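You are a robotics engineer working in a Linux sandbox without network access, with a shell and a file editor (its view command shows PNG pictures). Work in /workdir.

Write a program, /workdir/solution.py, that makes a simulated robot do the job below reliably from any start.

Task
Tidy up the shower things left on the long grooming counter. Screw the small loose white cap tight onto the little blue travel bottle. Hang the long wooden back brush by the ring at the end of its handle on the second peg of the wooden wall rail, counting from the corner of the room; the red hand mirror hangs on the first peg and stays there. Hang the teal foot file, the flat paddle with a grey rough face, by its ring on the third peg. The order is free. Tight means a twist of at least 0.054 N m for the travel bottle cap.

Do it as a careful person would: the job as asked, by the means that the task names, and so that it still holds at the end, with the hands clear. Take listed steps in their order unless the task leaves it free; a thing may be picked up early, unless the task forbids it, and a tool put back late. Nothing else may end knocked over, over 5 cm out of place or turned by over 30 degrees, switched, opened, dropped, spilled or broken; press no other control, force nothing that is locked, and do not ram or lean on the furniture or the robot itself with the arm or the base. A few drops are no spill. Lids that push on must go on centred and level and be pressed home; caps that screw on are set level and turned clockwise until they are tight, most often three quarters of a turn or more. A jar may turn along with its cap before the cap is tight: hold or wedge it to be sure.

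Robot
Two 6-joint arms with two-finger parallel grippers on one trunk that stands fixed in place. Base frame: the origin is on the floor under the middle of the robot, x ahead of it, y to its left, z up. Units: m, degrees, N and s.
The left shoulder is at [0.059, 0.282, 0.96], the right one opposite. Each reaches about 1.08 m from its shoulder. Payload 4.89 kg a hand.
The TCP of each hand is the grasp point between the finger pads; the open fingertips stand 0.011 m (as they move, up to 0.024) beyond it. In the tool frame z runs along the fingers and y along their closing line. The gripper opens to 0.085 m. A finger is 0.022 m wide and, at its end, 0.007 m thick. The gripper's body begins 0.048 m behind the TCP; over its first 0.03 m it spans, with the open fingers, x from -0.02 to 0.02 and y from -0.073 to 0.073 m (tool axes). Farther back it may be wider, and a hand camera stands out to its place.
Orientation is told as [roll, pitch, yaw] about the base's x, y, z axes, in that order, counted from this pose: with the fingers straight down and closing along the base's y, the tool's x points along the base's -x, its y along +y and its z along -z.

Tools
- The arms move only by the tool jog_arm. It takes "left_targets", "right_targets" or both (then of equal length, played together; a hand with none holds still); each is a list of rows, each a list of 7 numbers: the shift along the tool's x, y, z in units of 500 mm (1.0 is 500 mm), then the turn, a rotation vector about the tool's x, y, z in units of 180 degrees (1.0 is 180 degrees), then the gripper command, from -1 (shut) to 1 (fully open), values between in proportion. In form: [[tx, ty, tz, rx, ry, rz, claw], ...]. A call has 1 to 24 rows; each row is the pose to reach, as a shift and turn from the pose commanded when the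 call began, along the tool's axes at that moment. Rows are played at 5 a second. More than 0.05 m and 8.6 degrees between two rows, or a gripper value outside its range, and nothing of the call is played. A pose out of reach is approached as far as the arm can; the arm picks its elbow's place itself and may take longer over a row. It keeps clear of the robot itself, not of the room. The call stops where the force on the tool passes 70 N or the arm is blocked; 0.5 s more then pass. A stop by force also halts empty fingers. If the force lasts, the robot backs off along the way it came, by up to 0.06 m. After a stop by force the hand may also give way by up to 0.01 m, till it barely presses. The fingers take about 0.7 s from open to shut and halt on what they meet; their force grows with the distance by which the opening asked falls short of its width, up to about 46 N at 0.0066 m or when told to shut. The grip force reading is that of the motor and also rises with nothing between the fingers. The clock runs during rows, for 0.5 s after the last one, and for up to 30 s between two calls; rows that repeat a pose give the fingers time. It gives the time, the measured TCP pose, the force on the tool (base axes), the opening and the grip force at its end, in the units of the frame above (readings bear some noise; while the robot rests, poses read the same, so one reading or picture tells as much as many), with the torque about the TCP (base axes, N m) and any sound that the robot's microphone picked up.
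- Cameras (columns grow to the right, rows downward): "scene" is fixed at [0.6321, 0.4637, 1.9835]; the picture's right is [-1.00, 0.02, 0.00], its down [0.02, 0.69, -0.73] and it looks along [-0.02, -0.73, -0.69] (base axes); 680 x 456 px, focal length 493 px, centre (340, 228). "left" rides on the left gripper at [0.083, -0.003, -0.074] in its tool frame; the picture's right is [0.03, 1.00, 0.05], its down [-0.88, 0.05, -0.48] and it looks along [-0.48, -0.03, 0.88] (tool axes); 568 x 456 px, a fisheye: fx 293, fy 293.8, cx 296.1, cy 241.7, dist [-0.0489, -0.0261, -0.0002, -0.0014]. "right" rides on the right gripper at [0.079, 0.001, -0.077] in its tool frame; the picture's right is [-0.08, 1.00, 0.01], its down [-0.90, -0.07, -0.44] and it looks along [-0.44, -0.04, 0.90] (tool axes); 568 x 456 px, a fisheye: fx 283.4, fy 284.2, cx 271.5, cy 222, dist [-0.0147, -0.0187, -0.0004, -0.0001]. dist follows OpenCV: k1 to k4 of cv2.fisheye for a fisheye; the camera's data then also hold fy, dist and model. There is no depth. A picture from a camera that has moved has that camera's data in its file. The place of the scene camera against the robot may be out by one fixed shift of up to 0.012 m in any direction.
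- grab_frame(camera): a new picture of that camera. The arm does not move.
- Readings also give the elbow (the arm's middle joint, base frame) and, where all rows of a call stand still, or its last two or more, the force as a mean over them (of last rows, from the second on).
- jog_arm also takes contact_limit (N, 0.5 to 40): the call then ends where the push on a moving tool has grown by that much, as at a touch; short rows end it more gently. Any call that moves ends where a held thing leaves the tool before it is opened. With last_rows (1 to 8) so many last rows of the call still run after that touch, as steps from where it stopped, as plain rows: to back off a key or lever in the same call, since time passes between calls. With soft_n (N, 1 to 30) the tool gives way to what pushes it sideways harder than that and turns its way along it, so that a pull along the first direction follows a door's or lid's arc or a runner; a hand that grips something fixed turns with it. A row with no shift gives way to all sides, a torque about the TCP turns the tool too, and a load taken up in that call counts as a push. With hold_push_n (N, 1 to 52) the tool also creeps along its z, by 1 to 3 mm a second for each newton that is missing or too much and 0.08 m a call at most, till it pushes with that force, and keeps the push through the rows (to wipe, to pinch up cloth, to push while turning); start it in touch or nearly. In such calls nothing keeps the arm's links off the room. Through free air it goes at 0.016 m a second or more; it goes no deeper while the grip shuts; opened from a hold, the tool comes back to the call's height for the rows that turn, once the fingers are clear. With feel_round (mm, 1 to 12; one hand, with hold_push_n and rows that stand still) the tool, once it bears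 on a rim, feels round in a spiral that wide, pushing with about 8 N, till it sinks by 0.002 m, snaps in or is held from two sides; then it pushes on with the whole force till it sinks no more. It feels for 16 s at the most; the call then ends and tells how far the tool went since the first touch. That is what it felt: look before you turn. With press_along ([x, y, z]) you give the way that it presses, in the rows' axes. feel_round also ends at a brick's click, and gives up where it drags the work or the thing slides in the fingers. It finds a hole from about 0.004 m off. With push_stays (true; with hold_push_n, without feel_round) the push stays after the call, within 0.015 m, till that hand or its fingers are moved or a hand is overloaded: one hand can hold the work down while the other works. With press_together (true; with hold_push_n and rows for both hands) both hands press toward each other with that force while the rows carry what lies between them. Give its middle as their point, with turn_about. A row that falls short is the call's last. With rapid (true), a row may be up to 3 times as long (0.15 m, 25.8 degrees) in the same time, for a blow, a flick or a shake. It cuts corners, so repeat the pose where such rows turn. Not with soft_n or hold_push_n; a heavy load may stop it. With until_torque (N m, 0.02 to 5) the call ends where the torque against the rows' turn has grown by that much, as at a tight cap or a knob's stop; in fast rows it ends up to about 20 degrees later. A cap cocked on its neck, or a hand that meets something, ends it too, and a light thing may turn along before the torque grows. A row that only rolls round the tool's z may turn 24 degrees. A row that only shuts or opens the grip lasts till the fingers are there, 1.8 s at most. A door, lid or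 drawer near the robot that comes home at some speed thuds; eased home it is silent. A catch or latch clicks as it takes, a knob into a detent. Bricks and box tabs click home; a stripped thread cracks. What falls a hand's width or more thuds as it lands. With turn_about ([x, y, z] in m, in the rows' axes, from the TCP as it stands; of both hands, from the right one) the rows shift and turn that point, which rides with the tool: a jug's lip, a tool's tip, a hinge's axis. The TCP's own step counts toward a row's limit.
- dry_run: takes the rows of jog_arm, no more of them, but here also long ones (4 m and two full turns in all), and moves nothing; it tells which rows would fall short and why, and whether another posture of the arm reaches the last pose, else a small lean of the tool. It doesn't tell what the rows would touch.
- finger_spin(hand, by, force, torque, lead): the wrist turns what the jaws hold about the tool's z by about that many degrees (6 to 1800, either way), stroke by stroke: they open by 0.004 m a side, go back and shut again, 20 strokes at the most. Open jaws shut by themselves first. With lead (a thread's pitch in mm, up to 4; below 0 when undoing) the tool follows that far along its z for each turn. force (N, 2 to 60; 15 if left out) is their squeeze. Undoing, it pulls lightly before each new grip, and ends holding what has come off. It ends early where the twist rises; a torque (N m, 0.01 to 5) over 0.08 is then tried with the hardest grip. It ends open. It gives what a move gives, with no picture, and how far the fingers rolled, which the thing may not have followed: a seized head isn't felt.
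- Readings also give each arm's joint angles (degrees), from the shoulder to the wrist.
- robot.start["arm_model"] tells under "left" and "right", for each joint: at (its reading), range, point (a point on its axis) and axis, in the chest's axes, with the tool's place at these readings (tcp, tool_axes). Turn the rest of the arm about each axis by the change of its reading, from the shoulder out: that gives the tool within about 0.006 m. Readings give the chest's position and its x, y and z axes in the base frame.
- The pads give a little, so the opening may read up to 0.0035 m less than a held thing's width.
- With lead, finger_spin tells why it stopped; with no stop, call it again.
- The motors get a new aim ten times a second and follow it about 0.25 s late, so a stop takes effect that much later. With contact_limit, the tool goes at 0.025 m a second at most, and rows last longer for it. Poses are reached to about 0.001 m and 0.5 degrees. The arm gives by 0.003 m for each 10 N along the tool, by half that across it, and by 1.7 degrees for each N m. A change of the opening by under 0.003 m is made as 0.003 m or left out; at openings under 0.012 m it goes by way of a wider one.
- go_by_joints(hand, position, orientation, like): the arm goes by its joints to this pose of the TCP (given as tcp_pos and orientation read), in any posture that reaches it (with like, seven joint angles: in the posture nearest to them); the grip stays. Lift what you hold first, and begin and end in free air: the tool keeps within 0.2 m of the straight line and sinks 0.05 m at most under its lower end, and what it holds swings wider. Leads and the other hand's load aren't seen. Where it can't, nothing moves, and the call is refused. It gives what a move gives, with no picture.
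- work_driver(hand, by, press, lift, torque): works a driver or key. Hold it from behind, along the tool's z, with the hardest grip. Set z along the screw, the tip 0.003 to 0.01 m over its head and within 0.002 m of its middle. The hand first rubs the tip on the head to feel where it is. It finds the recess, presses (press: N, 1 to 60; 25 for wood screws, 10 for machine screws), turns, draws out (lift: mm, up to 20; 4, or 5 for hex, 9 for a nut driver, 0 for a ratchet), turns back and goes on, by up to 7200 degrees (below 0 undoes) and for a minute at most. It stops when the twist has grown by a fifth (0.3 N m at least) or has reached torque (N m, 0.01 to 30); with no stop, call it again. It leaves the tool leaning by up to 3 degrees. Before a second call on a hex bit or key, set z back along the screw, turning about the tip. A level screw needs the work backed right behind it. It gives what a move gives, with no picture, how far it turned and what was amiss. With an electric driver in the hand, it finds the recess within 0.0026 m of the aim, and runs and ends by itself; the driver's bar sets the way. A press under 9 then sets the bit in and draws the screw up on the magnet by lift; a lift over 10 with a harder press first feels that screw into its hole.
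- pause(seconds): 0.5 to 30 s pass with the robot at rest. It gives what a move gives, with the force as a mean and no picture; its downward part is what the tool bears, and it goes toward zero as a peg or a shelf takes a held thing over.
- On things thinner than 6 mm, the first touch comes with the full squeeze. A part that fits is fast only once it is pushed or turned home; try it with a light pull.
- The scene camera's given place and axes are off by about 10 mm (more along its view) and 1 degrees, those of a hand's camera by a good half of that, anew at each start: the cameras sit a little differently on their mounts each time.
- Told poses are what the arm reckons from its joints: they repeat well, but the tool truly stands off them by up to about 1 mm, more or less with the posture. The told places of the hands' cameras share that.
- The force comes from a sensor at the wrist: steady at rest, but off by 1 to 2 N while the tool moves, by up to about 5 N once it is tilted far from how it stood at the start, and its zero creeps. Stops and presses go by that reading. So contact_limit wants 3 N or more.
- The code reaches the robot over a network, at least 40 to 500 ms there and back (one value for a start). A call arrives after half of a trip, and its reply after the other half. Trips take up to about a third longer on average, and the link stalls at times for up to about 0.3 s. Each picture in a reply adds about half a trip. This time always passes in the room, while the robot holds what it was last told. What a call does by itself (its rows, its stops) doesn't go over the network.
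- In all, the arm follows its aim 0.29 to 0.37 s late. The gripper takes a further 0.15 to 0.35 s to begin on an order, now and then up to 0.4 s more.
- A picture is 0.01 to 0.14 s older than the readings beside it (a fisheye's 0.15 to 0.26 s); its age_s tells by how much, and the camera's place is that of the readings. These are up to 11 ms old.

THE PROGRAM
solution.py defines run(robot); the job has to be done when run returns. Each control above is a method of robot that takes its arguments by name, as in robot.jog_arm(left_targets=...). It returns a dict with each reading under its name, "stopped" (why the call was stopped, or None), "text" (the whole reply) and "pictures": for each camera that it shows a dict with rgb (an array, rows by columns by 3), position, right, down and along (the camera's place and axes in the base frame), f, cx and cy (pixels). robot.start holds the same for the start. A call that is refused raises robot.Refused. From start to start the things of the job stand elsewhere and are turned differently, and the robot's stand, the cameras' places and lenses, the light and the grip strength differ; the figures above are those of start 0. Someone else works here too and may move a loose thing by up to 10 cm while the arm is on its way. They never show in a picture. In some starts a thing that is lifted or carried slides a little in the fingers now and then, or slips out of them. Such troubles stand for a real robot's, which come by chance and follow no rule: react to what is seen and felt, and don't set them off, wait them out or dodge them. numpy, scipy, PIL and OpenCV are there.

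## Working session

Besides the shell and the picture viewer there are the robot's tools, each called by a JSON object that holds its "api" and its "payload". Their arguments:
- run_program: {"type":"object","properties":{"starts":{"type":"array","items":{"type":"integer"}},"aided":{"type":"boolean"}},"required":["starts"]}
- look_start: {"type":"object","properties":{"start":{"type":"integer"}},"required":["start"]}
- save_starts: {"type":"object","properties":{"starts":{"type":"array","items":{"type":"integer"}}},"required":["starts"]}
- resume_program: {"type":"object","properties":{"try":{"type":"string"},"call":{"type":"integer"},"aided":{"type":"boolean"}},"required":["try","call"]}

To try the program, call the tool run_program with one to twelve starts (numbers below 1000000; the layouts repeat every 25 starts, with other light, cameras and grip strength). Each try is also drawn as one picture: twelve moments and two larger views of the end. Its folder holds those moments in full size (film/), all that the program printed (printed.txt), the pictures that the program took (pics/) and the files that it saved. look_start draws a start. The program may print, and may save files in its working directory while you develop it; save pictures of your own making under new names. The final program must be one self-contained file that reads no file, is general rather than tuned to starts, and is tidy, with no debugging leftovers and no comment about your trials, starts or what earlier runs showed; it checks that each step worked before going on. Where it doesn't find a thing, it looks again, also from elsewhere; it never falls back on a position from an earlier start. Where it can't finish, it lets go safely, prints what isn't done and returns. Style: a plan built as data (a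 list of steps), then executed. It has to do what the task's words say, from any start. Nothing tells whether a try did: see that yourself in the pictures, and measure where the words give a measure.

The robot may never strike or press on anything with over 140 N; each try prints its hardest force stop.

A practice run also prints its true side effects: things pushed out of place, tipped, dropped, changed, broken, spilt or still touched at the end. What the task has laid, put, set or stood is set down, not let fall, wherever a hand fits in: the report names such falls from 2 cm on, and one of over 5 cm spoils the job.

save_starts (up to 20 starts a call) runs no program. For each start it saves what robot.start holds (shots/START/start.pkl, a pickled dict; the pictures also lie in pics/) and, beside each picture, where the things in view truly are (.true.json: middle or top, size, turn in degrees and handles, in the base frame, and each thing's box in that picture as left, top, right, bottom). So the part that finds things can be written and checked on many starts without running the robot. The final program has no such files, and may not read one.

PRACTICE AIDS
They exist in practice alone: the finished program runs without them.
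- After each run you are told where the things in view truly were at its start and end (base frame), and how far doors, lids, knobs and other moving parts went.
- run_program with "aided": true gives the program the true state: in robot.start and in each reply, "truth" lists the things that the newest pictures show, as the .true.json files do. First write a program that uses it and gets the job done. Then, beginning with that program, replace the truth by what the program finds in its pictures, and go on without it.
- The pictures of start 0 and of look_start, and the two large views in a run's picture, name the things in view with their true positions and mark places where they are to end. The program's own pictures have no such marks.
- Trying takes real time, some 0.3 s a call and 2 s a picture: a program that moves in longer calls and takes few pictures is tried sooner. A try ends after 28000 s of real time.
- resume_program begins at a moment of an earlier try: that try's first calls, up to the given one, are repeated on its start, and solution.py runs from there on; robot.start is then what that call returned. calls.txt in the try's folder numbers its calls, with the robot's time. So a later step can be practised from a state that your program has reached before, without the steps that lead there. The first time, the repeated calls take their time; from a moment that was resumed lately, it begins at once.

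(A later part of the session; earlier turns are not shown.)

```bash
cd /workdir/runs && sed -n '/pick_cap/,$p' 019_start1/log.txt | cut -c1-260
```

```text
121 221.1 pick_cap>follow>travel r  [698.7, -30.9, 993.8] q6 59.6 F [-0.3, -0.4, 0.3] Mz 0.01 w 0.0363 0.0 
123 PIC put_cap_on>pick_cap>follow
   = find_on_counter cap [699.1, -30.9, 868.7] yaw 0.0 size 1.006 support 0.92 in hand [-0.2, -0.2, 125.0] 0.1s
124 223.7 pick_cap>pinpoint>travel r  [698.7, -30.9, 993.7] q6 60.2 F [0.6, -0.6, 0.3] Mz 0.02 w 0.0363 0.1 
126 PIC put_cap_on>pick_cap>pinpoint
127 229.9 pick_cap>pinpoint>travel r  [699.1, -31.0, 994.1] q6 -84.5 F [0.2, 0.9, 0.0] Mz 0.02 w 0.0363 0.0 
128 231.7 pick_cap>pinpoint>travel r  [699.2, -31.0, 994.2] q6 -120.1 F [0.3, 0.1, 0.1] Mz 0.01 w 0.0363 0.0 
130 PIC put_cap_on>pick_cap>pinpoint
   = best_fit cap [699.0, -31.0, 868.0] yaw 0.0 size 1.004 support 0.89 in hand [0.0, 0.1, 126.2] 0.0s
131 234.1 put_cap_on>pick_cap>travel r  [699.0, -30.9, 992.9] q6 -120.0 F [0.2, 0.2, -0.1] Mz 0.02 w 0.0363 0.1 
132 235.5 put_cap_on>pick_cap>take r  [699.2, -30.9, 944.0] q6 -119.8 F [0.7, 0.1, 0.5] Mz 0.02 w 0.0363 0.1 
134 PIC pick_cap>take>confirm
   = fit cap [699.1, -31.5, 868.7] yaw 0.0 size 0.998 support 0.92 in hand [-0.1, 0.0, 75.3] 0.0s
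135 237.9 put_cap_on>pick_cap>take r  [699.1, -30.8, 928.6] q6 -120.0 F [0.5, 0.6, 0.5] Mz 0.02 w 0.0363 0.0 
136 240.5 put_cap_on>pick_cap>take r {'contact_limit': 5} [698.6, -30.7, 893.9] q6 -120.0 F [0.2, 0.0, 0.1] Mz 0.03 w 0.0363 0.1 
137 242.1 pick_cap>take>grip r  [698.6, -30.8, 894.0] q6 -120.0 F [0.3, -0.3, 0.4] Mz 0.03 w 0.0203 72.4 
138 244.9 put_cap_on>pick_cap>rise r  [698.3, -31.3, 1013.8] q6 -120.0 F [0.3, 0.0, 0.1] Mz 0.01 w 0.0203 71.6 
      TRUE ottle cap [700.0, -32.0, 995.0] (4.0, 0) in hand [1.8, -0.5, 18.8]
139 248.2 hold_bottle>follow>travel r  [611.6, -275.1, 1012.8] q6 -129.4 F [0.4, 0.6, -0.1] Mz 0.02 w 0.0203 71.3 
      TRUE ottle cap [613.0, -277.0, 994.0] (-6.0, 0) in hand [2.3, 0.3, 18.8]
141 PIC put_cap_on>hold_bottle>follow
   = find_on_counter bottle [617.4, -283.3, 868.7] yaw 0.0 size 0.994 support 0.67 in hand [9.7, 1.7, 144.2] 0.1s
142 256.2 put_cap_on>hold_bottle>travel l  [582.1, -156.9, 1033.3] q6 -4.0 F [1.5, 0.1, 1.6] Mz -0.16 w 0.0503 0.1 
143 257.5 put_cap_on>hold_bottle>travel l  [551.4, -200.7, 995.4] q6 -4.3 F [1.2, 0.1, 1.6] Mz -0.13 w 0.0503 0.1 
144 259.1 put_cap_on>hold_bottle l  [576.3, -231.2, 932.8] q6 -4.1 F [1.3, -0.1, 1.6] Mz -0.13 w 0.0503 0.1 
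146 PIC put_cap_on>hold_bottle>confirm
   = fit bottle [616.5, -282.2, 868.7] yaw 0.0 size 0.988 support 0.64 in hand [8.2, 1.6, 144.2] 0.0s
147 263.7 put_cap_on>hold_bottle l {'contact_limit': 6} [612.0, -275.6, 915.3] q6 -3.7 F [1.3, 0.4, 1.5] Mz -0.17 w 0.0503 0.1 
148 266.4 put_cap_on>hold_bottle>grip l  [611.9, -275.5, 915.3] q6 -3.7 F [1.4, 0.2, 4.3] Mz -0.16 w 0.0293 19.9 
150 PIC put_cap_on>hold_bottle
151 269.4 put_cap_on>start_thread r  [617.2, -281.6, 985.3] q6 -153.2 F [0.2, 0.1, 0.2] Mz 0.01 w 0.0203 71.5 
      TRUE ottle cap [618.0, -283.0, 967.0] (17.0, 0) in hand [1.3, 0.9, 18.3]
152 272.9 put_cap_on>start_thread r {'contact_limit': 3} [617.0, -282.4, 973.7] q6 -153.2 F [0.0, 0.5, 0.4] Mz 0.01 w 0.0203 72.1 stopped in row 14 (right hand): the force on the tool changed by as much as was asked; the commanded pose now lies on the row's li
      TRUE ottle cap [618.0, -284.0, 955.0] (17.0, 0) in hand [1.6, 1.0, 18.7]
153 281.6 put_cap_on>start_thread r {'hold_push_n': 6, 'feel_round': 4} [617.3, -284.9, 968.2] q6 -153.7 F [0.8, 0.2, 0.3] Mz 0.01 w 0.0203 71.3 the right tool went since the first touch: [0.0003, -0.0026, 0.0002] | stopped in row 3 (right hand): it sank and b
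      TRUE oo bottle [618.0, -286.0, 909.0] (145.0, 1) in hand [1.4, 1.2, 59.2]
      TRUE ottle cap [618.0, -286.0, 949.0] (17.0, 1) in hand [1.2, 0.8, 19.2]
154 283.4 put_cap_on>start_thread>screw r {'hold_push_n': 6} [617.1, -284.6, 968.2] q6 -162.7 F [-1.6, 0.5, 7.4] Mz -0.44 w 0.0203 71.4 
      TRUE oo bottle [618.0, -285.0, 908.0] (151.0, 0) in hand [1.3, 0.4, 60.2]
      TRUE ottle cap [618.0, -286.0, 949.0] (26.0, 0) in hand [1.4, 1.2, 19.2]
155 287.0 put_cap_on>start_thread>screw r {'hold_push_n': 6} [617.8, -284.1, 967.0] q6 -53.6 F [0.2, 0.5, 7.0] Mz 0.03 w 0.0203 71.7 
      TRUE ottle cap [618.0, -285.0, 948.0] (-83.0, 0) in hand [0.7, -0.7, 19.0]
156 290.2 put_cap_on>start_thread r {'contact_limit': 4} [617.6, -284.0, 967.7] q6 -53.7 F [0.8, 0.6, -0.4] Mz 0.01 w 0.0203 71.5 stopped in row 11 (right hand): the force on the tool changed by as much as was asked; the commanded pose now lies on the row's li
      TRUE oo bottle [618.0, -285.0, 909.0] (151.0, 0) in hand [1.0, -0.9, 58.7]
      TRUE ottle cap [618.0, -286.0, 949.0] (-83.0, 0) in hand [1.5, -1.5, 18.7]
157 291.6 put_cap_on>let_go>grip r  [617.6, -284.1, 967.7] q6 -53.7 F [0.4, -0.1, 0.2] Mz 0.0 w 0.0359 0.1 
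158 295.4 tighten_cap r  [617.8, -283.3, 965.8] q6 -165.2 F [0.7, -0.2, 0.7] Mz 0.01 w 0.0359 0.0 
159 297.0 tighten_cap>grip r  [617.5, -283.8, 965.9] q6 -165.2 F [-0.6, -2.1, 0.6] Mz 0.0 w 0.0199 71.2 
      TRUE ottle cap [618.0, -285.0, 949.0] (-84.0, 0) in hand [0.8, 1.1, 16.9]
160 298.1 tighten_cap>twist r {'seconds': 0.5} [617.5, -283.8, 965.9] q6 -165.2 F [-0.6, -2.6, 0.7] Mz 0.0 w 0.0199 71.8 
161 299.3 tighten_cap>twist r {'seconds': 0.5} [617.5, -283.8, 965.9] q6 -165.2 F [-0.6, -2.5, 1.0] Mz 0.0 w 0.0199 71.7 
162 300.4 tighten_cap>twist r {'seconds': 0.5} [617.5, -283.8, 965.9] q6 -165.2 F [-0.6, -2.5, 0.5] Mz 0.0 w 0.0199 71.7 
163 305.8 tighten_cap>screw r {'until_torque': 0.1} [617.3, -283.4, 965.5] q6 -118.9 F [-0.6, -3.4, 0.3] Mz 0.02 w 0.0199 71.1 
      TRUE ottle cap [618.0, -284.0, 948.0] (-130.0, 0) in hand [0.9, -0.4, 17.5]
164 311.2 tighten_cap>screw r {'until_torque': 0.1} [617.2, -283.1, 964.8] q6 -73.1 F [0.2, -3.6, 0.4] Mz 0.01 w 0.0199 71.6 
      TRUE oo bottle [618.0, -285.0, 909.0] (150.0, 0) in hand [1.5, -1.3, 55.8]
      TRUE ottle cap [618.0, -284.0, 948.0] (-176.0, 0) in hand [0.6, -1.0, 16.8]
165 312.6 tighten_cap>grip r  [617.2, -283.1, 964.8] q6 -73.1 F [0.6, 0.3, 0.5] Mz 0.0 w 0.0324 0.0 
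      TRUE ottle cap [618.0, -285.0, 948.0] (-176.0, 0) in hand [1.6, -1.3, 16.8]
166 316.0 tighten_cap r  [617.9, -282.6, 965.3] q6 -165.0 F [-0.3, 0.2, 0.0] Mz 0.0 w 0.0324 0.1 
167 317.6 tighten_cap>grip r  [617.7, -283.0, 965.3] q6 -164.9 F [-0.4, -2.3, 0.7] Mz -0.01 w 0.0207 71.9 
      TRUE oo bottle [618.0, -284.0, 909.0] (150.0, 0) in hand [0.4, 0.7, 56.3]
      TRUE ottle cap [618.0, -284.0, 947.0] (-176.0, 0) in hand [0.5, 0.8, 18.3]
168 318.7 tighten_cap>twist r {'seconds': 0.5} [617.7, -283.0, 965.3] q6 -164.9 F [-0.5, -2.6, 0.8] Mz 0.0 w 0.0207 72.1 
169 319.9 tighten_cap>twist r {'seconds': 0.5} [617.7, -283.0, 965.3] q6 -164.9 F [-0.6, -2.5, 0.8] Mz 0.0 w 0.0207 72.1 
170 321.1 tighten_cap>twist r {'seconds': 0.5} [617.7, -283.0, 965.3] q6 -164.9 F [-0.6, -2.5, 0.7] Mz -0.01 w 0.0207 71.8 
171 326.5 tighten_cap>screw r {'until_torque': 0.1} [618.1, -282.8, 964.8] q6 -119.0 F [-0.4, -3.7, 0.6] Mz 0.02 w 0.0207 72.0 
      TRUE oo bottle [619.0, -284.0, 909.0] (150.0, 0) in hand [1.4, -0.4, 55.8]
      TRUE ottle cap [619.0, -284.0, 947.0] (138.0, 0) in hand [1.5, -0.3, 17.8]
172 331.4 tighten_cap>screw r {'until_torque': 0.1} [618.1, -282.9, 964.4] q6 -91.6 F [0.0, -0.4, 0.6] Mz -0.06 w 0.0207 72.0 stopped in row 15 (right hand): the torque grew by the amount asked
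      TRUE oo bottle [619.0, -284.0, 909.0] (149.0, 0) in hand [1.1, -1.1, 55.4]
      TRUE ottle cap [619.0, -284.0, 947.0] (110.0, 0) in hand [1.1, -0.9, 17.4]
173 332.6 tighten_cap>screw r  [618.0, -282.9, 964.3] q6 -90.4 F [0.3, 0.0, 0.7] Mz 0.11 w 0.0207 71.9 
      TRUE oo bottle [619.0, -284.0, 909.0] (148.0, 0) in hand [1.1, -1.2, 55.3]
      TRUE ottle cap [619.0, -284.0, 947.0] (109.0, 0) in hand [1.1, -1.0, 17.3]
174 333.6 tighten_cap>screw r  [617.9, -282.9, 964.2] q6 -89.1 F [-0.2, 0.2, 0.8] Mz 0.12 w 0.0207 71.3 
      TRUE oo bottle [619.0, -284.0, 909.0] (147.0, 0) in hand [1.1, -1.2, 55.2]
      TRUE ottle cap [619.0, -284.0, 947.0] (108.0, 0) in hand [1.1, -1.1, 17.2]
175 334.8 tighten_cap>screw r  [617.8, -282.9, 964.2] q6 -87.7 F [0.2, -0.6, 0.5] Mz 0.16 w 0.0207 71.9 
      TRUE oo bottle [619.0, -284.0, 909.0] (146.0, 0) in hand [1.1, -1.3, 55.2]
      TRUE ottle cap [618.0, -284.0, 946.0] (106.0, 0) in hand [1.1, -0.3, 18.2]
176 335.9 tighten_cap>twist r {'seconds': 0.5} [617.8, -282.9, 964.2] q6 -87.7 F [-0.3, -0.5, 0.6] Mz 0.15 w 0.0207 71.6 
177 337.1 tighten_cap>twist r {'seconds': 0.5} [617.8, -282.9, 964.2] q6 -87.7 F [0.1, -0.8, 0.5] Mz 0.15 w 0.0207 71.8 
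178 338.4 tighten_cap>twist r {'seconds': 0.5} [617.8, -282.9, 964.2] q6 -87.7 F [0.0, -0.5, 0.7] Mz 0.15 w 0.0207 72.1 
179 339.9 clear_hands>let_go>grip r  [617.9, -282.8, 964.2] q6 -87.2 F [0.5, -0.7, 0.5] Mz 0.0 w 0.0371 0.1 
      TRUE oo bottle [618.0, -284.0, 909.0] (146.0, 0) in hand [1.2, -0.2, 55.2]
      TRUE ottle cap [618.0, -284.0, 947.0] (107.0, 0) in hand [1.2, -0.2, 17.2]
180 341.7 clear_hands>rise r  [617.7, -282.8, 1014.0] q6 -87.2 F [-0.2, -0.3, -0.4] Mz -0.01 w 0.0371 0.0 
      TRUE oo bottle [619.0, -284.0, 909.0] (146.0, 0) in hand [1.1, -1.4, 105.0]
      TRUE ottle cap [618.0, -284.0, 946.0] (107.0, 0) in hand [1.2, -0.4, 68.0]
181 343.2 clear_hands>release_bottle>grip l  [612.9, -276.5, 915.8] q6 -4.0 F [1.4, 0.0, 1.2] Mz -0.14 w 0.0499 0.2 
      TRUE oo bottle [619.0, -284.0, 908.0] (145.0, 0) in hand [1.1, -1.5, 105.9]
      TRUE ottle cap [619.0, -284.0, 946.0] (107.0, 0) in hand [1.1, -1.5, 67.9]
182 345.4 clear_hands>release_bottle l  [571.7, -224.0, 937.5] q6 -4.5 F [1.5, 0.0, 1.2] Mz -0.15 w 0.0499 0.0 
183 346.8 clear_hands>release_bottle l  [571.3, -223.7, 1018.4] q6 -4.5 F [1.8, 0.2, 1.0] Mz -0.2 w 0.0499 0.0 
184 351.0 clear_hands>release_bottle l  [510.0, 271.6, 1343.0] q6 1.0 F [2.6, -0.1, 1.5] Mz -0.19 w 0.0499 0.2 
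185 353.1 withdraw>travel r  [716.7, -128.5, 1128.5] q6 -45.4 F [-0.3, -0.3, 0.3] Mz -0.01 w 0.0371 0.1 
!!!! All done.
```

```bash
cd /workdir/runs && for s in 5 12; do echo == $s; sed -n '/pick_cap/,/recover/p' 019_start$s/log.txt | cut -c1-260; done
```

```text
== 5
164 285.1 pick_cap>follow>travel r  [752.5, -30.3, 986.6] q6 60.4 F [-0.4, -0.3, 0.0] Mz 0.0 w 0.036 0.0 
166 PIC put_cap_on>pick_cap>follow
   = find_on_counter cap [752.1, -30.9, 861.4] yaw 0.0 size 1.003 support 0.96 in hand [0.1, -0.8, 125.1] 0.1s
167 287.4 pick_cap>pinpoint>travel r  [751.7, -31.1, 986.6] q6 60.3 F [-0.4, 0.2, -0.3] Mz -0.01 w 0.036 0.2 
169 PIC put_cap_on>pick_cap>pinpoint
170 293.4 pick_cap>pinpoint>travel r  [751.9, -30.9, 986.1] q6 -84.8 F [-0.4, 0.3, 0.1] Mz 0.0 w 0.036 0.0 
171 295.2 pick_cap>pinpoint>travel r  [751.9, -30.9, 986.1] q6 -119.7 F [-0.7, 0.0, -0.3] Mz -0.03 w 0.036 0.0 
173 PIC put_cap_on>pick_cap>pinpoint
   = best_fit cap [752.0, -30.9, 861.4] yaw 0.0 size 1.001 support 0.98 in hand [0.0, -0.3, 124.8] 0.0s
174 297.5 put_cap_on>pick_cap>travel r  [751.9, -30.8, 986.2] q6 -120.2 F [-0.6, 0.3, -0.1] Mz -0.02 w 0.036 0.2 
175 298.8 put_cap_on>pick_cap>take r  [752.8, -30.8, 936.0] q6 -120.2 F [-0.8, 0.2, 0.1] Mz 0.01 w 0.036 0.0 
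177 PIC pick_cap>take>confirm
   = fit cap [751.8, -30.9, 861.4] yaw 0.0 size 0.995 support 1.00 in hand [-0.7, 0.5, 74.9] 0.0s
178 301.0 put_cap_on>pick_cap>take r  [751.6, -30.9, 921.9] q6 -119.8 F [-0.9, 0.1, 0.0] Mz -0.01 w 0.036 0.0 
179 303.5 put_cap_on>pick_cap>take r {'contact_limit': 5} [752.3, -30.5, 886.0] q6 -120.0 F [-0.7, 0.2, 0.0] Mz 0.01 w 0.036 0.1 
180 305.0 pick_cap>take>grip r  [752.4, -30.5, 886.1] q6 -120.0 F [-0.8, 0.3, 0.0] Mz 0.0 w 0.0202 69.1 
      TRUE ottle cap [753.0, -31.0, 867.0] (33.0, 0) in hand [0.7, 0.1, 19.1]
181 308.0 put_cap_on>pick_cap>rise r  [751.9, -30.9, 1006.8] q6 -120.0 F [-0.4, 0.2, -0.1] Mz -0.01 w 0.0202 69.5 
      TRUE ottle cap [752.0, -31.0, 988.0] (33.0, 0) in hand [0.1, 0.1, 18.8]
182 310.2 hold_bottle>follow>travel r  [688.5, -178.3, 1006.7] q6 -129.2 F [-0.8, 0.0, -0.2] Mz -0.01 w 0.0202 69.2 
      TRUE ottle cap [688.0, -179.0, 988.0] (32.0, 1) in hand [0.1, 0.8, 18.7]
      TRUE ottle cap [689.0, -179.0, 987.0] (32.0, 1) in hand [0.7, -0.0, 19.5]
184 PIC put_cap_on>hold_bottle>follow
      TRUE ottle cap [688.0, -179.0, 987.0] (32.0, 1) in hand [-0.0, 0.6, 19.5]
   = find_on_counter bottle [695.2, -185.9, 861.4] yaw 0.0 size 0.993 support 0.89 in hand [10.2, 0.7, 145.1] 0.1s
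185 317.1 put_cap_on>hold_bottle>travel l  [619.8, -111.9, 989.4] q6 -4.4 F [3.5, 2.6, 2.2] Mz -0.42 w 0.0504 0.1 
186 318.0 put_cap_on>hold_bottle>travel l  [619.6, -113.7, 988.8] q6 -4.4 F [3.3, 2.6, 2.2] Mz -0.39 w 0.0504 0.1 
      TRUE ottle cap [689.0, -179.0, 987.0] (32.0, 1) in hand [0.7, 0.1, 19.5]
187 319.6 put_cap_on>hold_bottle l  [647.2, -140.1, 926.1] q6 -4.4 F [3.3, 2.7, 2.4] Mz -0.4 w 0.0504 0.1 
189 PIC put_cap_on>hold_bottle>confirm
   = fit bottle [695.2, -185.9, 861.4] yaw 0.0 size 0.994 support 0.93 in hand [10.2, 0.8, 145.1] 0.0s
190 323.9 put_cap_on>hold_bottle l {'contact_limit': 6} [687.9, -179.3, 907.3] q6 -3.8 F [3.4, 2.2, 2.1] Mz -0.36 w 0.0504 0.1 
      TRUE ottle cap [689.0, -179.0, 988.0] (32.0, 1) in hand [0.8, 0.1, 18.5]
191 325.3 put_cap_on>hold_bottle>grip l  [687.9, -179.2, 907.3] q6 -3.6 F [3.3, 2.7, 2.3] Mz -0.42 w 0.0295 26.6 
      TRUE ottle cap [689.0, -179.0, 987.0] (32.0, 1) in hand [0.7, 0.1, 19.5]
193 PIC put_cap_on>hold_bottle
194 328.1 put_cap_on>start_thread r  [695.6, -186.3, 977.6] q6 -153.1 F [-1.1, -0.6, 0.3] Mz 0.0 w 0.0202 69.5 
      TRUE ottle cap [696.0, -187.0, 959.0] (55.0, 0) in hand [0.6, 0.5, 18.6]
195 331.6 put_cap_on>start_thread r {'contact_limit': 3} [695.6, -185.9, 966.8] q6 -153.0 F [-0.9, 0.4, 0.2] Mz -0.01 w 0.0202 69.9 stopped in row 15 (right hand): the force on the tool changed by as much as was asked; the commanded pose now lies on the row's 
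      TRUE ottle cap [696.0, -186.0, 948.0] (55.0, 0) in hand [0.4, -0.1, 18.8]
196 334.1 put_cap_on>start_thread r {'hold_push_n': 6, 'feel_round': 4} [695.6, -186.0, 960.8] q6 -153.1 F [-0.7, -0.2, 0.2] Mz -0.01 w 0.0202 69.7 the right tool went since the first touch: [-0.0004, -0.0002, -0.006] | stopped in row 3 (right hand): it sank a
      TRUE ottle cap [696.0, -186.0, 942.0] (55.0, 0) in hand [0.3, -0.1, 18.8]
197 335.9 put_cap_on>start_thread>screw r {'hold_push_n': 6} [696.1, -186.1, 960.7] q6 -161.9 F [-1.7, 0.0, 6.1] Mz -0.73 w 0.0202 69.7 
      TRUE oo bottle [696.0, -186.0, 901.0] (21.0, 0) in hand [-0.4, 0.1, 59.7]
      TRUE ottle cap [696.0, -186.0, 941.0] (61.0, 0) in hand [-0.2, -0.0, 19.7]
198 339.4 put_cap_on>start_thread>screw r {'hold_push_n': 6} [695.6, -186.2, 959.6] q6 -53.2 F [-1.9, -0.3, 4.6] Mz 0.0 w 0.0202 70.0 
      TRUE oo bottle [696.0, -186.0, 901.0] (20.0, 0) in hand [-0.5, -0.1, 58.6]
      TRUE ottle cap [696.0, -186.0, 940.0] (-48.0, 0) in hand [-0.4, -0.2, 19.6]
199 342.4 put_cap_on>start_thread r {'contact_limit': 4} [695.2, -186.3, 960.8] q6 -53.1 F [-0.4, 0.1, -3.1] Mz -0.03 w 0.0202 69.9 
      TRUE oo bottle [695.0, -186.0, 902.0] (20.0, 0) in hand [-0.3, 0.5, 58.8]
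      TRUE ottle cap [695.0, -186.0, 941.0] (-48.0, 0) in hand [-0.2, 0.4, 19.8]
200 344.1 put_cap_on>start_thread r  [695.5, -186.2, 971.0] q6 -53.0 F [0.8, -1.2, -25.8] Mz 0.0 w 0.0202 69.7 
      TRUE oo bottle [696.0, -187.0, 912.0] (20.0, 1) in hand [0.3, -0.3, 59.0]
      TRUE ottle cap [696.0, -187.0, 952.0] (-48.0, 0) in hand [0.4, -0.7, 19.0]
201 347.7 put_cap_on>start_thread r  [696.9, -186.2, 976.0] q6 -153.3 F [0.4, -1.4, -33.0] Mz -0.05 w 0.0202 69.4 
      TRUE oo bottle [697.0, -187.0, 916.0] (20.0, 1) in hand [0.0, 1.0, 60.0]
      TRUE ottle cap [697.0, -187.0, 957.0] (52.0, 0) in hand [0.2, 0.8, 19.0]
202 352.6 put_cap_on>start_thread r {'contact_limit': 3} [695.6, -186.0, 964.9] q6 -152.7 F [1.3, -1.5, -10.7] Mz 0.0 w 0.0202 69.5 
      TRUE oo bottle [695.0, -186.0, 905.0] (20.0, 0) in hand [-0.6, 0.4, 59.9]
      TRUE ottle cap [695.0, -186.0, 946.0] (51.0, 0) in hand [-0.6, 0.3, 18.9]
!!!! put the cap on: the bottle's neck was not felt
203 354.2 recover>rise r  [695.1, -186.4, 986.3] q6 -152.6 F [6.2, -2.5, -52.3] Mz -0.01 w 0.0202 69.5 
== 12
120 233.6 pick_cap>follow>travel r  [753.9, -2.5, 978.6] q6 60.0 F [0.0, 0.1, 0.5] Mz 0.0 w 0.0364 0.0 
122 PIC put_cap_on>pick_cap>follow
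   = find_on_counter cap [753.6, -2.6, 853.3] yaw 0.0 size 1.006 support 0.94 in hand [0.1, -0.9, 125.1] 0.1s
123 236.3 pick_cap>pinpoint>travel r  [754.0, -2.2, 978.5] q6 60.0 F [-0.1, 0.1, 0.5] Mz 0.01 w 0.0364 0.1 
125 PIC put_cap_on>pick_cap>pinpoint
126 242.8 pick_cap>pinpoint>travel r  [753.0, -3.0, 978.3] q6 -84.3 F [0.2, 0.1, -0.3] Mz 0.0 w 0.0364 0.0 
127 244.7 pick_cap>pinpoint>travel r  [754.0, -2.7, 978.0] q6 -120.0 F [0.3, 1.0, 0.2] Mz 0.01 w 0.0364 0.0 
129 PIC put_cap_on>pick_cap>pinpoint
   = best_fit cap [753.8, -2.5, 853.1] yaw 0.0 size 1.002 support 0.97 in hand [0.4, -0.2, 125.0] 0.0s
130 247.3 put_cap_on>pick_cap>travel r  [753.9, -2.8, 978.3] q6 -120.4 F [0.9, 0.8, 0.3] Mz -0.01 w 0.0364 0.0 
131 248.9 put_cap_on>pick_cap>take r  [753.6, -2.9, 928.4] q6 -119.8 F [0.4, 0.3, 0.3] Mz 0.01 w 0.0364 0.0 
133 PIC pick_cap>take>confirm
   = fit cap [753.8, -2.4, 853.3] yaw 0.0 size 0.993 support 1.00 in hand [-0.3, -0.7, 74.9] 0.0s
134 251.5 put_cap_on>pick_cap>take r  [753.5, -2.5, 913.7] q6 -119.9 F [0.0, 0.5, 0.1] Mz 0.01 w 0.0364 0.1 
135 254.2 put_cap_on>pick_cap>take r {'contact_limit': 5} [753.9, -2.5, 878.4] q6 -119.9 F [-0.4, 0.0, 0.2] Mz 0.02 w 0.0364 0.1 
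136 255.9 pick_cap>take>grip r  [753.9, -2.4, 878.1] q6 -119.8 F [0.3, 0.3, 0.5] Mz 0.01 w 0.0204 89.9 
      TRUE ottle cap [754.0, -2.0, 859.0] (5.0, 0) in hand [-0.3, -0.4, 19.1]
137 259.0 put_cap_on>pick_cap>rise r  [753.8, -2.1, 998.5] q6 -119.8 F [0.7, 0.5, 0.0] Mz -0.01 w 0.0204 89.4 
      TRUE ottle cap [754.0, -2.0, 979.0] (5.0, 0) in hand [-0.0, -0.2, 19.5]
138 260.7 hold_bottle>follow>travel r  [710.1, 83.8, 998.2] q6 -129.7 F [0.1, 1.0, 0.4] Mz -0.01 w 0.0204 89.7 
      TRUE ottle cap [710.0, 84.0, 979.0] (22.0, 1) in hand [-0.1, -0.1, 19.2]
140 PIC put_cap_on>hold_bottle>follow
   = find_on_counter bottle [720.0, 80.7, 853.3] yaw 0.0 size 0.997 support 0.92 in hand [11.1, -0.4, 144.9] 0.1s
141 266.9 put_cap_on>hold_bottle>travel l  [626.8, 128.3, 979.9] q6 -6.4 F [-0.6, 0.1, 2.0] Mz 0.08 w 0.0504 0.0 
142 268.6 put_cap_on>hold_bottle l  [660.4, 110.4, 917.6] q6 -5.4 F [-0.5, 0.2, 2.1] Mz 0.07 w 0.0504 0.1 
144 PIC put_cap_on>hold_bottle>confirm
   = fit bottle [719.9, 80.7, 853.3] yaw 0.0 size 0.997 support 0.90 in hand [10.9, -0.4, 144.8] 0.0s
145 273.4 put_cap_on>hold_bottle l {'contact_limit': 6} [712.0, 85.6, 899.5] q6 -4.8 F [-1.8, 0.1, 1.6] Mz 0.16 w 0.0504 0.1 
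146 275.1 put_cap_on>hold_bottle>grip l  [712.0, 85.6, 899.4] q6 -5.0 F [-1.5, 0.2, 1.9] Mz 0.15 w 0.0291 29.1 
      TRUE oo bottle [720.0, 82.0, 893.0] (-79.0, 0) in hand [10.3, -1.7, 105.3]
148 PIC put_cap_on>hold_bottle
149 278.4 put_cap_on>start_thread r  [720.3, 81.7, 970.2] q6 -153.0 F [0.2, 0.4, 0.4] Mz 0.0 w 0.0204 89.8 
      TRUE ottle cap [720.0, 82.0, 951.0] (45.0, 0) in hand [-0.3, -0.4, 19.2]
150 283.5 put_cap_on>start_thread r {'contact_limit': 3} [720.2, 82.0, 952.5] q6 -152.9 F [0.5, 0.6, 1.1] Mz 0.01 w 0.0204 89.7 stopped in row 22 (right hand): the force on the tool changed by as much as was asked; the commanded pose now lies on the row's line
      TRUE oo bottle [720.0, 82.0, 893.0] (-78.0, 0) in hand [-0.3, -0.2, 59.5]
      TRUE ottle cap [720.0, 82.0, 934.0] (45.0, 0) in hand [-0.2, -0.1, 18.5]
151 291.8 put_cap_on>start_thread r {'hold_push_n': 6, 'feel_round': 4} [720.9, 79.6, 952.7] q6 -153.4 F [0.0, 0.8, 0.5] Mz -0.01 w 0.0204 90.0 the right tool went since the first touch: [0.0008, -0.0024, 0.0001] | stopped in row 3 (right hand): it sank and be
      TRUE oo bottle [721.0, 80.0, 893.0] (-79.0, 0) in hand [0.1, -0.1, 59.7]
      TRUE ottle cap [721.0, 80.0, 934.0] (45.0, 0) in hand [0.1, -0.3, 18.7]
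152 293.7 put_cap_on>start_thread>screw r {'hold_push_n': 6} [720.5, 79.8, 952.7] q6 -162.4 F [-0.8, 0.9, 5.6] Mz -0.39 w 0.0204 90.1 
      TRUE oo bottle [720.0, 80.0, 893.0] (-73.0, 0) in hand [-0.7, 0.0, 59.7]
      TRUE ottle cap [721.0, 80.0, 934.0] (54.0, 0) in hand [0.5, -0.0, 18.7]
153 297.4 put_cap_on>start_thread>screw r {'hold_push_n': 6} [720.6, 79.7, 951.3] q6 -53.6 F [-0.2, 0.2, 6.3] Mz 0.0 w 0.0204 89.8 
      TRUE oo bottle [720.0, 80.0, 893.0] (-74.0, 0) in hand [0.2, 0.7, 58.3]
      TRUE ottle cap [720.0, 80.0, 932.0] (-55.0, 1) in hand [-0.1, 0.7, 19.3]
154 300.4 put_cap_on>start_thread r {'contact_limit': 4} [720.3, 79.7, 952.3] q6 -53.5 F [0.8, 0.8, -2.9] Mz 0.0 w 0.0204 90.0 
      TRUE oo bottle [720.0, 80.0, 894.0] (-74.0, 0) in hand [0.2, 0.3, 58.3]
      TRUE ottle cap [720.0, 80.0, 933.0] (-55.0, 1) in hand [-0.1, 0.3, 19.3]
155 302.3 put_cap_on>start_thread r  [721.3, 79.7, 962.6] q6 -53.5 F [1.8, 0.0, -26.7] Mz -0.01 w 0.0204 89.3 
      TRUE oo bottle [722.0, 80.0, 904.0] (-74.0, 1) in hand [-0.1, -0.3, 58.6]
      TRUE ottle cap [721.0, 80.0, 944.0] (-55.0, 1) in hand [-0.2, 0.4, 18.6]
156 306.2 put_cap_on>start_thread r  [721.3, 81.2, 969.7] q6 -153.2 F [2.5, -2.8, -30.0] Mz 0.0 w 0.0204 89.5 
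      TRUE oo bottle [721.0, 81.0, 910.0] (-72.0, 0) in hand [-0.3, 0.1, 59.7]
      TRUE ottle cap [721.0, 81.0, 951.0] (45.0, 0) in hand [-0.3, 0.2, 18.7]
157 309.8 put_cap_on>start_thread r {'contact_limit': 3} [720.7, 82.2, 966.2] q6 -153.2 F [0.6, -2.0, -3.7] Mz 0.0 w 0.0204 89.8 stopped in row 14 (right hand): the force on the tool changed by as much as was asked; the commanded pose now lies on the row's lin
      TRUE oo bottle [721.0, 82.0, 906.0] (-72.0, 0) in hand [0.1, 0.1, 60.2]
      TRUE ottle cap [721.0, 82.0, 947.0] (45.0, 0) in hand [0.2, 0.2, 19.2]
158 327.5 put_cap_on>start_thread r {'hold_push_n': 6, 'feel_round': 4} [718.8, 82.2, 960.2] q6 -152.6 F [3.4, -1.8, 6.2] Mz 0.01 w 0.0204 89.7 the right tool went since the first touch: [-0.001, 0.0, -0.0016]
      TRUE oo bottle [719.0, 83.0, 901.0] (-72.0, 0) in hand [0.3, -0.5, 59.2]
      TRUE ottle cap [719.0, 82.0, 941.0] (45.0, 0) in hand [0.2, 0.3, 19.2]
159 329.6 put_cap_on>start_thread>screw r {'hold_push_n': 6} [719.0, 82.7, 960.9] q6 -162.0 F [2.4, -2.3, 6.2] Mz -0.01 w 0.0204 89.6 
      TRUE ottle cap [719.0, 83.0, 942.0] (54.0, 0) in hand [0.1, -0.3, 18.9]
160 333.3 put_cap_on>start_thread>screw r {'hold_push_n': 6} [719.2, 82.5, 960.4] q6 -52.4 F [3.1, -2.4, 5.8] Mz 0.0 w 0.0204 89.4 
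      TRUE oo bottle [719.0, 82.0, 902.0] (-72.0, 0) in hand [0.4, 0.0, 58.4]
      TRUE ottle cap [719.0, 82.0, 941.0] (-55.0, 0) in hand [0.5, 0.1, 19.4]
161 336.4 put_cap_on>start_thread r {'contact_limit': 4} [719.1, 82.6, 962.3] q6 -52.3 F [4.0, -1.7, 0.7] Mz -0.01 w 0.0204 89.8 
      TRUE oo bottle [719.0, 82.0, 904.0] (-72.0, 0) in hand [0.5, -0.1, 58.3]
      TRUE ottle cap [719.0, 82.0, 943.0] (-55.0, 0) in hand [0.6, -0.0, 19.3]
162 337.8 put_cap_on>start_thread r  [719.0, 82.1, 966.0] q6 -52.3 F [5.4, -0.8, -8.2] Mz -0.01 w 0.0204 90.0 
      TRUE oo bottle [719.0, 82.0, 907.0] (-72.0, 0) in hand [-0.0, -0.1, 59.0]
      TRUE ottle cap [719.0, 82.0, 947.0] (-55.0, 0) in hand [0.1, -0.1, 19.0]
163 341.5 put_cap_on>start_thread r  [718.2, 82.8, 973.4] q6 -152.9 F [0.5, 0.3, -0.5] Mz 0.0 w 0.0204 89.5 
      TRUE oo bottle [720.0, 82.0, 902.0] (-72.0, 1) in hand [2.2, 1.4, 71.4]
      TRUE ottle cap [718.0, 83.0, 954.0] (45.0, 1) in hand [-0.1, -0.0, 19.4]
164 345.4 put_cap_on>start_thread r {'contact_limit': 3} [719.6, 82.0, 961.2] q6 -153.3 F [0.2, 0.2, 1.1] Mz 0.02 w 0.0204 90.0 stopped in row 16 (right hand): the force on the tool changed by as much as was asked; the commanded pose now lies on the row's line
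      TRUE oo bottle [720.0, 82.0, 902.0] (-72.0, 0) in hand [0.5, 0.0, 59.2]
      TRUE ottle cap [720.0, 82.0, 942.0] (46.0, 0) in hand [0.4, 0.0, 19.2]
165 363.1 put_cap_on>start_thread r {'hold_push_n': 6, 'feel_round': 4} [720.1, 82.0, 960.2] q6 -152.3 F [0.3, -1.2, 6.2] Mz 0.0 w 0.0204 89.7 the right tool went since the first touch: [0.0003, 0.0001, 0.0006]
      TRUE oo bottle [720.0, 82.0, 901.0] (-72.0, 0) in hand [0.0, 0.1, 59.2]
      TRUE ottle cap [720.0, 82.0, 941.0] (45.0, 0) in hand [-0.1, 0.0, 19.2]
166 365.0 put_cap_on>start_thread>screw r {'hold_push_n': 6} [720.0, 82.1, 959.9] q6 -161.3 F [0.2, 0.2, 6.0] Mz -0.59 w 0.0204 90.4 
      TRUE oo bottle [720.0, 82.0, 900.0] (-68.0, 0) in hand [0.3, 0.2, 59.9]
      TRUE ottle cap [720.0, 82.0, 941.0] (54.0, 0) in hand [0.1, 0.1, 18.9]
167 368.7 put_cap_on>start_thread>screw r {'hold_push_n': 6} [719.7, 82.1, 959.0] q6 -52.7 F [1.1, 0.2, 5.6] Mz 0.01 w 0.0204 89.2 
      TRUE oo bottle [719.0, 82.0, 900.0] (-69.0, 0) in hand [0.5, 0.6, 59.0]
      TRUE ottle cap [719.0, 82.0, 940.0] (-55.0, 0) in hand [0.3, 0.6, 19.0]
168 371.8 put_cap_on>start_thread r {'contact_limit': 4} [719.6, 82.3, 960.4] q6 -52.6 F [0.4, 0.3, -2.3] Mz 0.0 w 0.0204 89.9 
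      TRUE oo bottle [719.0, 82.0, 902.0] (-69.0, 0) in hand [0.6, 0.3, 58.4]
      TRUE ottle cap [719.0, 82.0, 942.0] (-55.0, 0) in hand [0.5, 0.5, 18.4]
169 373.3 put_cap_on>start_thread r  [719.9, 81.9, 965.9] q6 -52.6 F [0.9, 0.2, -15.3] Mz -0.02 w 0.0204 89.9 
      TRUE oo bottle [720.0, 82.0, 907.0] (-69.0, 0) in hand [-0.0, -0.1, 58.9]
      TRUE ottle cap [720.0, 82.0, 947.0] (-55.0, 0) in hand [-0.1, -0.1, 18.9]
!!!! put the cap on: the cap did not take the thread
170 374.8 recover>rise r  [719.5, 82.1, 988.0] q6 -52.6 F [2.9, 0.7, -35.5] Mz 0.0 w 0.0204 90.2 
```

```bash
cd /workdir/runs && grep -n -B9 -A4 '!!!!' 019_start2/log.txt | cut -c1-250 | head -90
```

```text
43-43 75.2 hang>pick_by_handle>take r  [454.6, -663.3, 943.6] q6 95.0 F [-0.5, 0.3, 0.7] Mz -0.01 w 0.0359 0.1 
44-45 PIC pick_by_handle>take>confirm
45-   = fit back brush [518.7, -617.3, 873.1] yaw 36.5 size 1.029 support 0.84 in hand [78.9, 1.1, 70.9] 0.0s
46-46 77.5 hang>pick_by_handle>take r  [455.3, -664.8, 927.8] q6 94.9 F [-0.3, 0.3, 0.3] Mz 0.0 w 0.0359 0.0 
47-47 80.0 hang>pick_by_handle>take r {'contact_limit': 5} [454.8, -665.2, 893.1] q6 95.1 F [-0.1, 0.0, 0.3] Mz 0.0 w 0.0359 0.0 
48-48 81.5 pick_by_handle>take>grip r  [454.8, -665.2, 893.1] q6 95.1 F [-0.2, -0.1, 0.5] Mz 0.02 w 0.0199 63.6 
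49-      TRUE ack brush [399.0, -706.0, 880.0] (-144.0, 0) in hand [-69.1, -0.4, 13.5]
50-49 83.0 hang>pick_by_handle>rise r  [454.6, -664.9, 946.3] q6 95.1 F [-0.3, -0.3, -0.2] Mz -0.01 w 0.0 51.7 stopped in row 5 (right hand): the held thing left the tool
51-      TRUE ack brush [399.0, -700.0, 880.0] (-148.0, 0) in hand [-65.2, -4.9, 66.6]
52:!!!! hang the back brush: stopped in row 5 (right hand): the held thing left the tool; the commanded pose is now the measured one
53-50 84.5 recover>let_go>grip r  [454.6, -665.0, 946.2] q6 95.1 F [-0.3, -0.2, -0.4] Mz 0.0 w 0.0359 0.1 
54-51 86.4 recover>rise r  [454.8, -664.9, 1014.0] q6 95.1 F [-0.3, -0.3, -0.3] Mz 0.0 w 0.0359 0.0 
55-52 90.1 find>survey>travel r  [352.5, -646.9, 1105.8] q6 -32.4 F [-0.4, -0.4, -0.4] Mz 0.0 w 0.085 0.1 
56-54 PIC pick_by_handle>find>survey
--
125-110 PIC hang>pick_by_handle
126-   = find_on_counter None
127-111 188.9 hang>pick_by_handle>take r  [338.4, -631.7, 942.8] q6 84.1 F [0.3, -0.5, 0.4] Mz -0.01 w 0.0359 0.1 
128-113 PIC pick_by_handle>take>confirm
129-   = fit foot file [386.8, -596.0, 873.1] yaw 36.5 size 1.002 support 0.85 in hand [60.4, 0.2, 69.0] 0.0s
130-114 191.3 hang>pick_by_handle>take r  [338.2, -631.5, 928.2] q6 83.6 F [-0.2, 0.0, 0.4] Mz 0.01 w 0.0359 0.1 
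131-115 193.8 hang>pick_by_handle>take r {'contact_limit': 5} [339.0, -631.5, 893.1] q6 84.0 F [-0.1, 0.1, 0.3] Mz 0.0 w 0.0359 0.2 
132-116 195.3 pick_by_handle>take>grip r  [339.0, -631.6, 893.2] q6 84.1 F [-0.2, -0.1, 0.4] Mz 0.01 w 0.0168 64.3 
133-117 196.7 hang>pick_by_handle>rise r  [338.8, -631.5, 940.6] q6 84.1 F [0.1, 0.1, -0.5] Mz -0.01 w 0.0 51.7 stopped in row 5 (right hand): the held thing left the tool
134:!!!! hang the foot file: stopped in row 5 (right hand): the held thing left the tool; the commanded pose is now the measured one
135-118 198.2 recover>let_go>grip r  [338.9, -631.6, 940.3] q6 84.1 F [0.1, 0.1, -0.3] Mz -0.01 w 0.0359 0.0 
136-119 200.3 recover>rise r  [338.5, -631.1, 1013.5] q6 84.1 F [0.1, -0.4, -0.4] Mz -0.02 w 0.0359 0.1 
137-120 204.1 find>survey>travel r  [336.4, -623.7, 1116.3] q6 -34.0 F [0.1, -1.0, -0.3] Mz 0.03 w 0.085 0.1 
138-122 PIC pick_by_handle>find>survey
--
164-      TRUE foot file [419.0, -553.0, 1046.0] (49.0, 0) in hand [-21.9, 0.6, 22.0]
165-      TRUE foot file [419.0, -553.0, 1047.0] (50.0, 0) in hand [-21.9, 0.6, 22.0]
166-148 PIC hang>measure_ring
167-   = best_fit foot file [365.5, -616.6, 1048.5] yaw -129.5 size 1.003 support 0.76 in hand [61.2, 0.2, 20.5] 3.5s
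168-149 257.0 hang>travel r  [297.4, -752.4, 1295.3] q6 -166.3 F [-1.2, 2.0, 0.2] Mz 0.23 w 0.0168 63.9 
169-      TRUE foot file [294.0, -775.0, 1269.0] (-5.0, 89) in hand [-24.8, 0.2, 24.5]
170-150 258.6 hang r  [284.9, -847.0, 1296.8] q6 -166.6 F [-2.0, 2.2, 0.0] Mz 0.35 w 0.0 50.7 heard: thud | stopped in row 5 (right hand): the held thing left the tool
171-      TRUE ack brush [337.0, -1010.0, 1193.0] (-72.0, 97) in hand [-106.9, -100.9, 135.8]
172-      TRUE foot file [308.0, -969.0, 903.0] (149.0, 177) in hand [-391.2, -24.8, 129.8]
173:!!!! hang the foot file: stopped in row 5 (right hand): the held thing left the tool; the commanded pose is now the measured one
174-151 260.1 recover>let_go>grip r  [285.2, -847.3, 1296.3] q6 -166.6 F [-1.8, 1.8, 0.1] Mz 0.32 w 0.0359 0.1 
175-      TRUE ack brush [311.0, -970.0, 1192.0] (147.0, 91) in hand [-104.6, -60.9, 109.3]
176-      TRUE foot file [224.0, -891.0, 887.0] (129.0, 171) in hand [-396.9, 84.4, 92.2]
177-152 263.0 recover r  [324.8, -755.4, 1303.3] q6 -166.7 F [-2.0, 1.1, 0.0] Mz 0.32 w 0.0359 0.1 
--
181-      TRUE ack brush [329.0, -979.0, 1191.0] (143.0, 90) in hand [-219.1, -210.0, -144.6]
182-155 PIC pick_by_handle>find>survey
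183-156 273.1 find>survey>travel r  [487.5, -534.0, 1124.3] q6 98.9 F [0.2, -0.5, 0.3] Mz 0.02 w 0.085 0.0 
184-158 PIC pick_by_handle>find>survey
185-159 278.2 find>survey>travel r  [492.7, -409.0, 1143.1] q6 21.0 F [0.0, 0.1, -0.2] Mz 0.0 w 0.085 0.1 
186-161 PIC pick_by_handle>find>survey
187-162 282.7 find>survey>travel r  [393.1, -613.8, 1106.3] q6 -94.6 F [0.2, 0.9, 1.1] Mz -0.02 w 0.085 0.1 
188-164 PIC pick_by_handle>find>survey
189-   = find_on_counter None
190:!!!! hang the foot file: the foot file is not to be seen
191-165 286.4 recover>let_go>grip r  [393.3, -613.7, 1106.4] q6 -94.5 F [0.2, 0.8, 0.3] Mz -0.01 w 0.085 0.2 
192-166 290.0 find>survey>travel r  [352.0, -647.0, 1136.6] q6 -32.8 F [0.5, 0.0, 0.1] Mz 0.01 w 0.085 0.0 
193-168 PIC pick_by_handle>find>survey
194-169 294.6 find>survey>travel r  [516.8, -532.5, 1135.3] q6 101.7 F [0.0, -0.3, 0.2] Mz 0.03 w 0.085 0.1 
195-171 PIC pick_by_handle>find>survey
196-172 299.7 find>survey>travel r  [519.6, -405.9, 1153.1] q6 21.8 F [0.6, 0.0, -0.3] Mz 0.0 w 0.085 0.1 
197-174 PIC pick_by_handle>find>survey
198-175 304.2 find>survey>travel r  [422.7, -612.8, 1115.9] q6 -91.7 F [-0.1, 0.5, 0.6] Mz 0.02 w 0.085 0.0 
199-177 PIC pick_by_handle>find>survey
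200-   = find_on_counter None
201:!!!! hang the foot file: the foot file is not to be seen
202-178 308.0 recover>let_go>grip r  [422.6, -612.5, 1116.1] q6 -91.6 F [0.3, 0.5, 0.7] Mz 0.01 w 0.085 0.1 
203-179 311.6 find>survey>travel r  [335.6, -623.6, 1146.6] q6 -34.4 F [0.7, -0.4, -0.9] Mz 0.04 w 0.085 0.0 
204-181 PIC bring_bottle_within_reach>find>survey
205-182 316.4 find>survey>travel r  [500.5, -509.2, 1143.8] q6 103.2 F [0.2, 0.3, 0.1] Mz -0.01 w 0.085 0.0 
--
299-      TRUE ottle cap [408.0, -428.0, 947.0] (155.0, 0) in hand [-0.9, 0.3, 17.5]
300-248 443.1 clear_hands>rise r  [408.4, -429.0, 1013.5] q6 -88.6 F [0.3, -0.5, -0.5] Mz -0.01 w 0.0367 0.1 
301-249 444.6 clear_hands>release_bottle>grip l  [405.5, -421.0, 916.0] q6 -3.4 F [0.8, 0.4, -0.7] Mz -0.21 w 0.0503 0.1 
302-      TRUE oo bottle [408.0, -428.0, 908.0] (112.0, 0) in hand [-1.1, 0.7, 105.4]
303-      TRUE ottle cap [408.0, -428.0, 946.0] (155.0, 0) in hand [-0.9, 0.8, 67.4]
304-250 446.9 clear_hands>release_bottle l  [380.1, -359.2, 937.6] q6 -3.8 F [0.7, -0.3, -0.8] Mz -0.15 w 0.0503 0.1 
305-251 448.1 clear_hands>release_bottle l  [380.2, -359.1, 1017.8] q6 -3.8 F [0.7, -0.1, -1.4] Mz -0.18 w 0.0503 0.1 
306-252 453.1 clear_hands>release_bottle l  [511.9, 272.6, 1344.0] q6 -0.1 F [-0.1, 0.6, -1.5] Mz -0.17 w 0.0503 0.1 
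307-253 455.2 withdraw>travel r  [424.1, -547.5, 1129.0] q6 -59.0 F [0.0, 0.1, -0.4] Mz 0.01 w 0.0367 0.0 
308:!!!! Not done: hang the foot file
```

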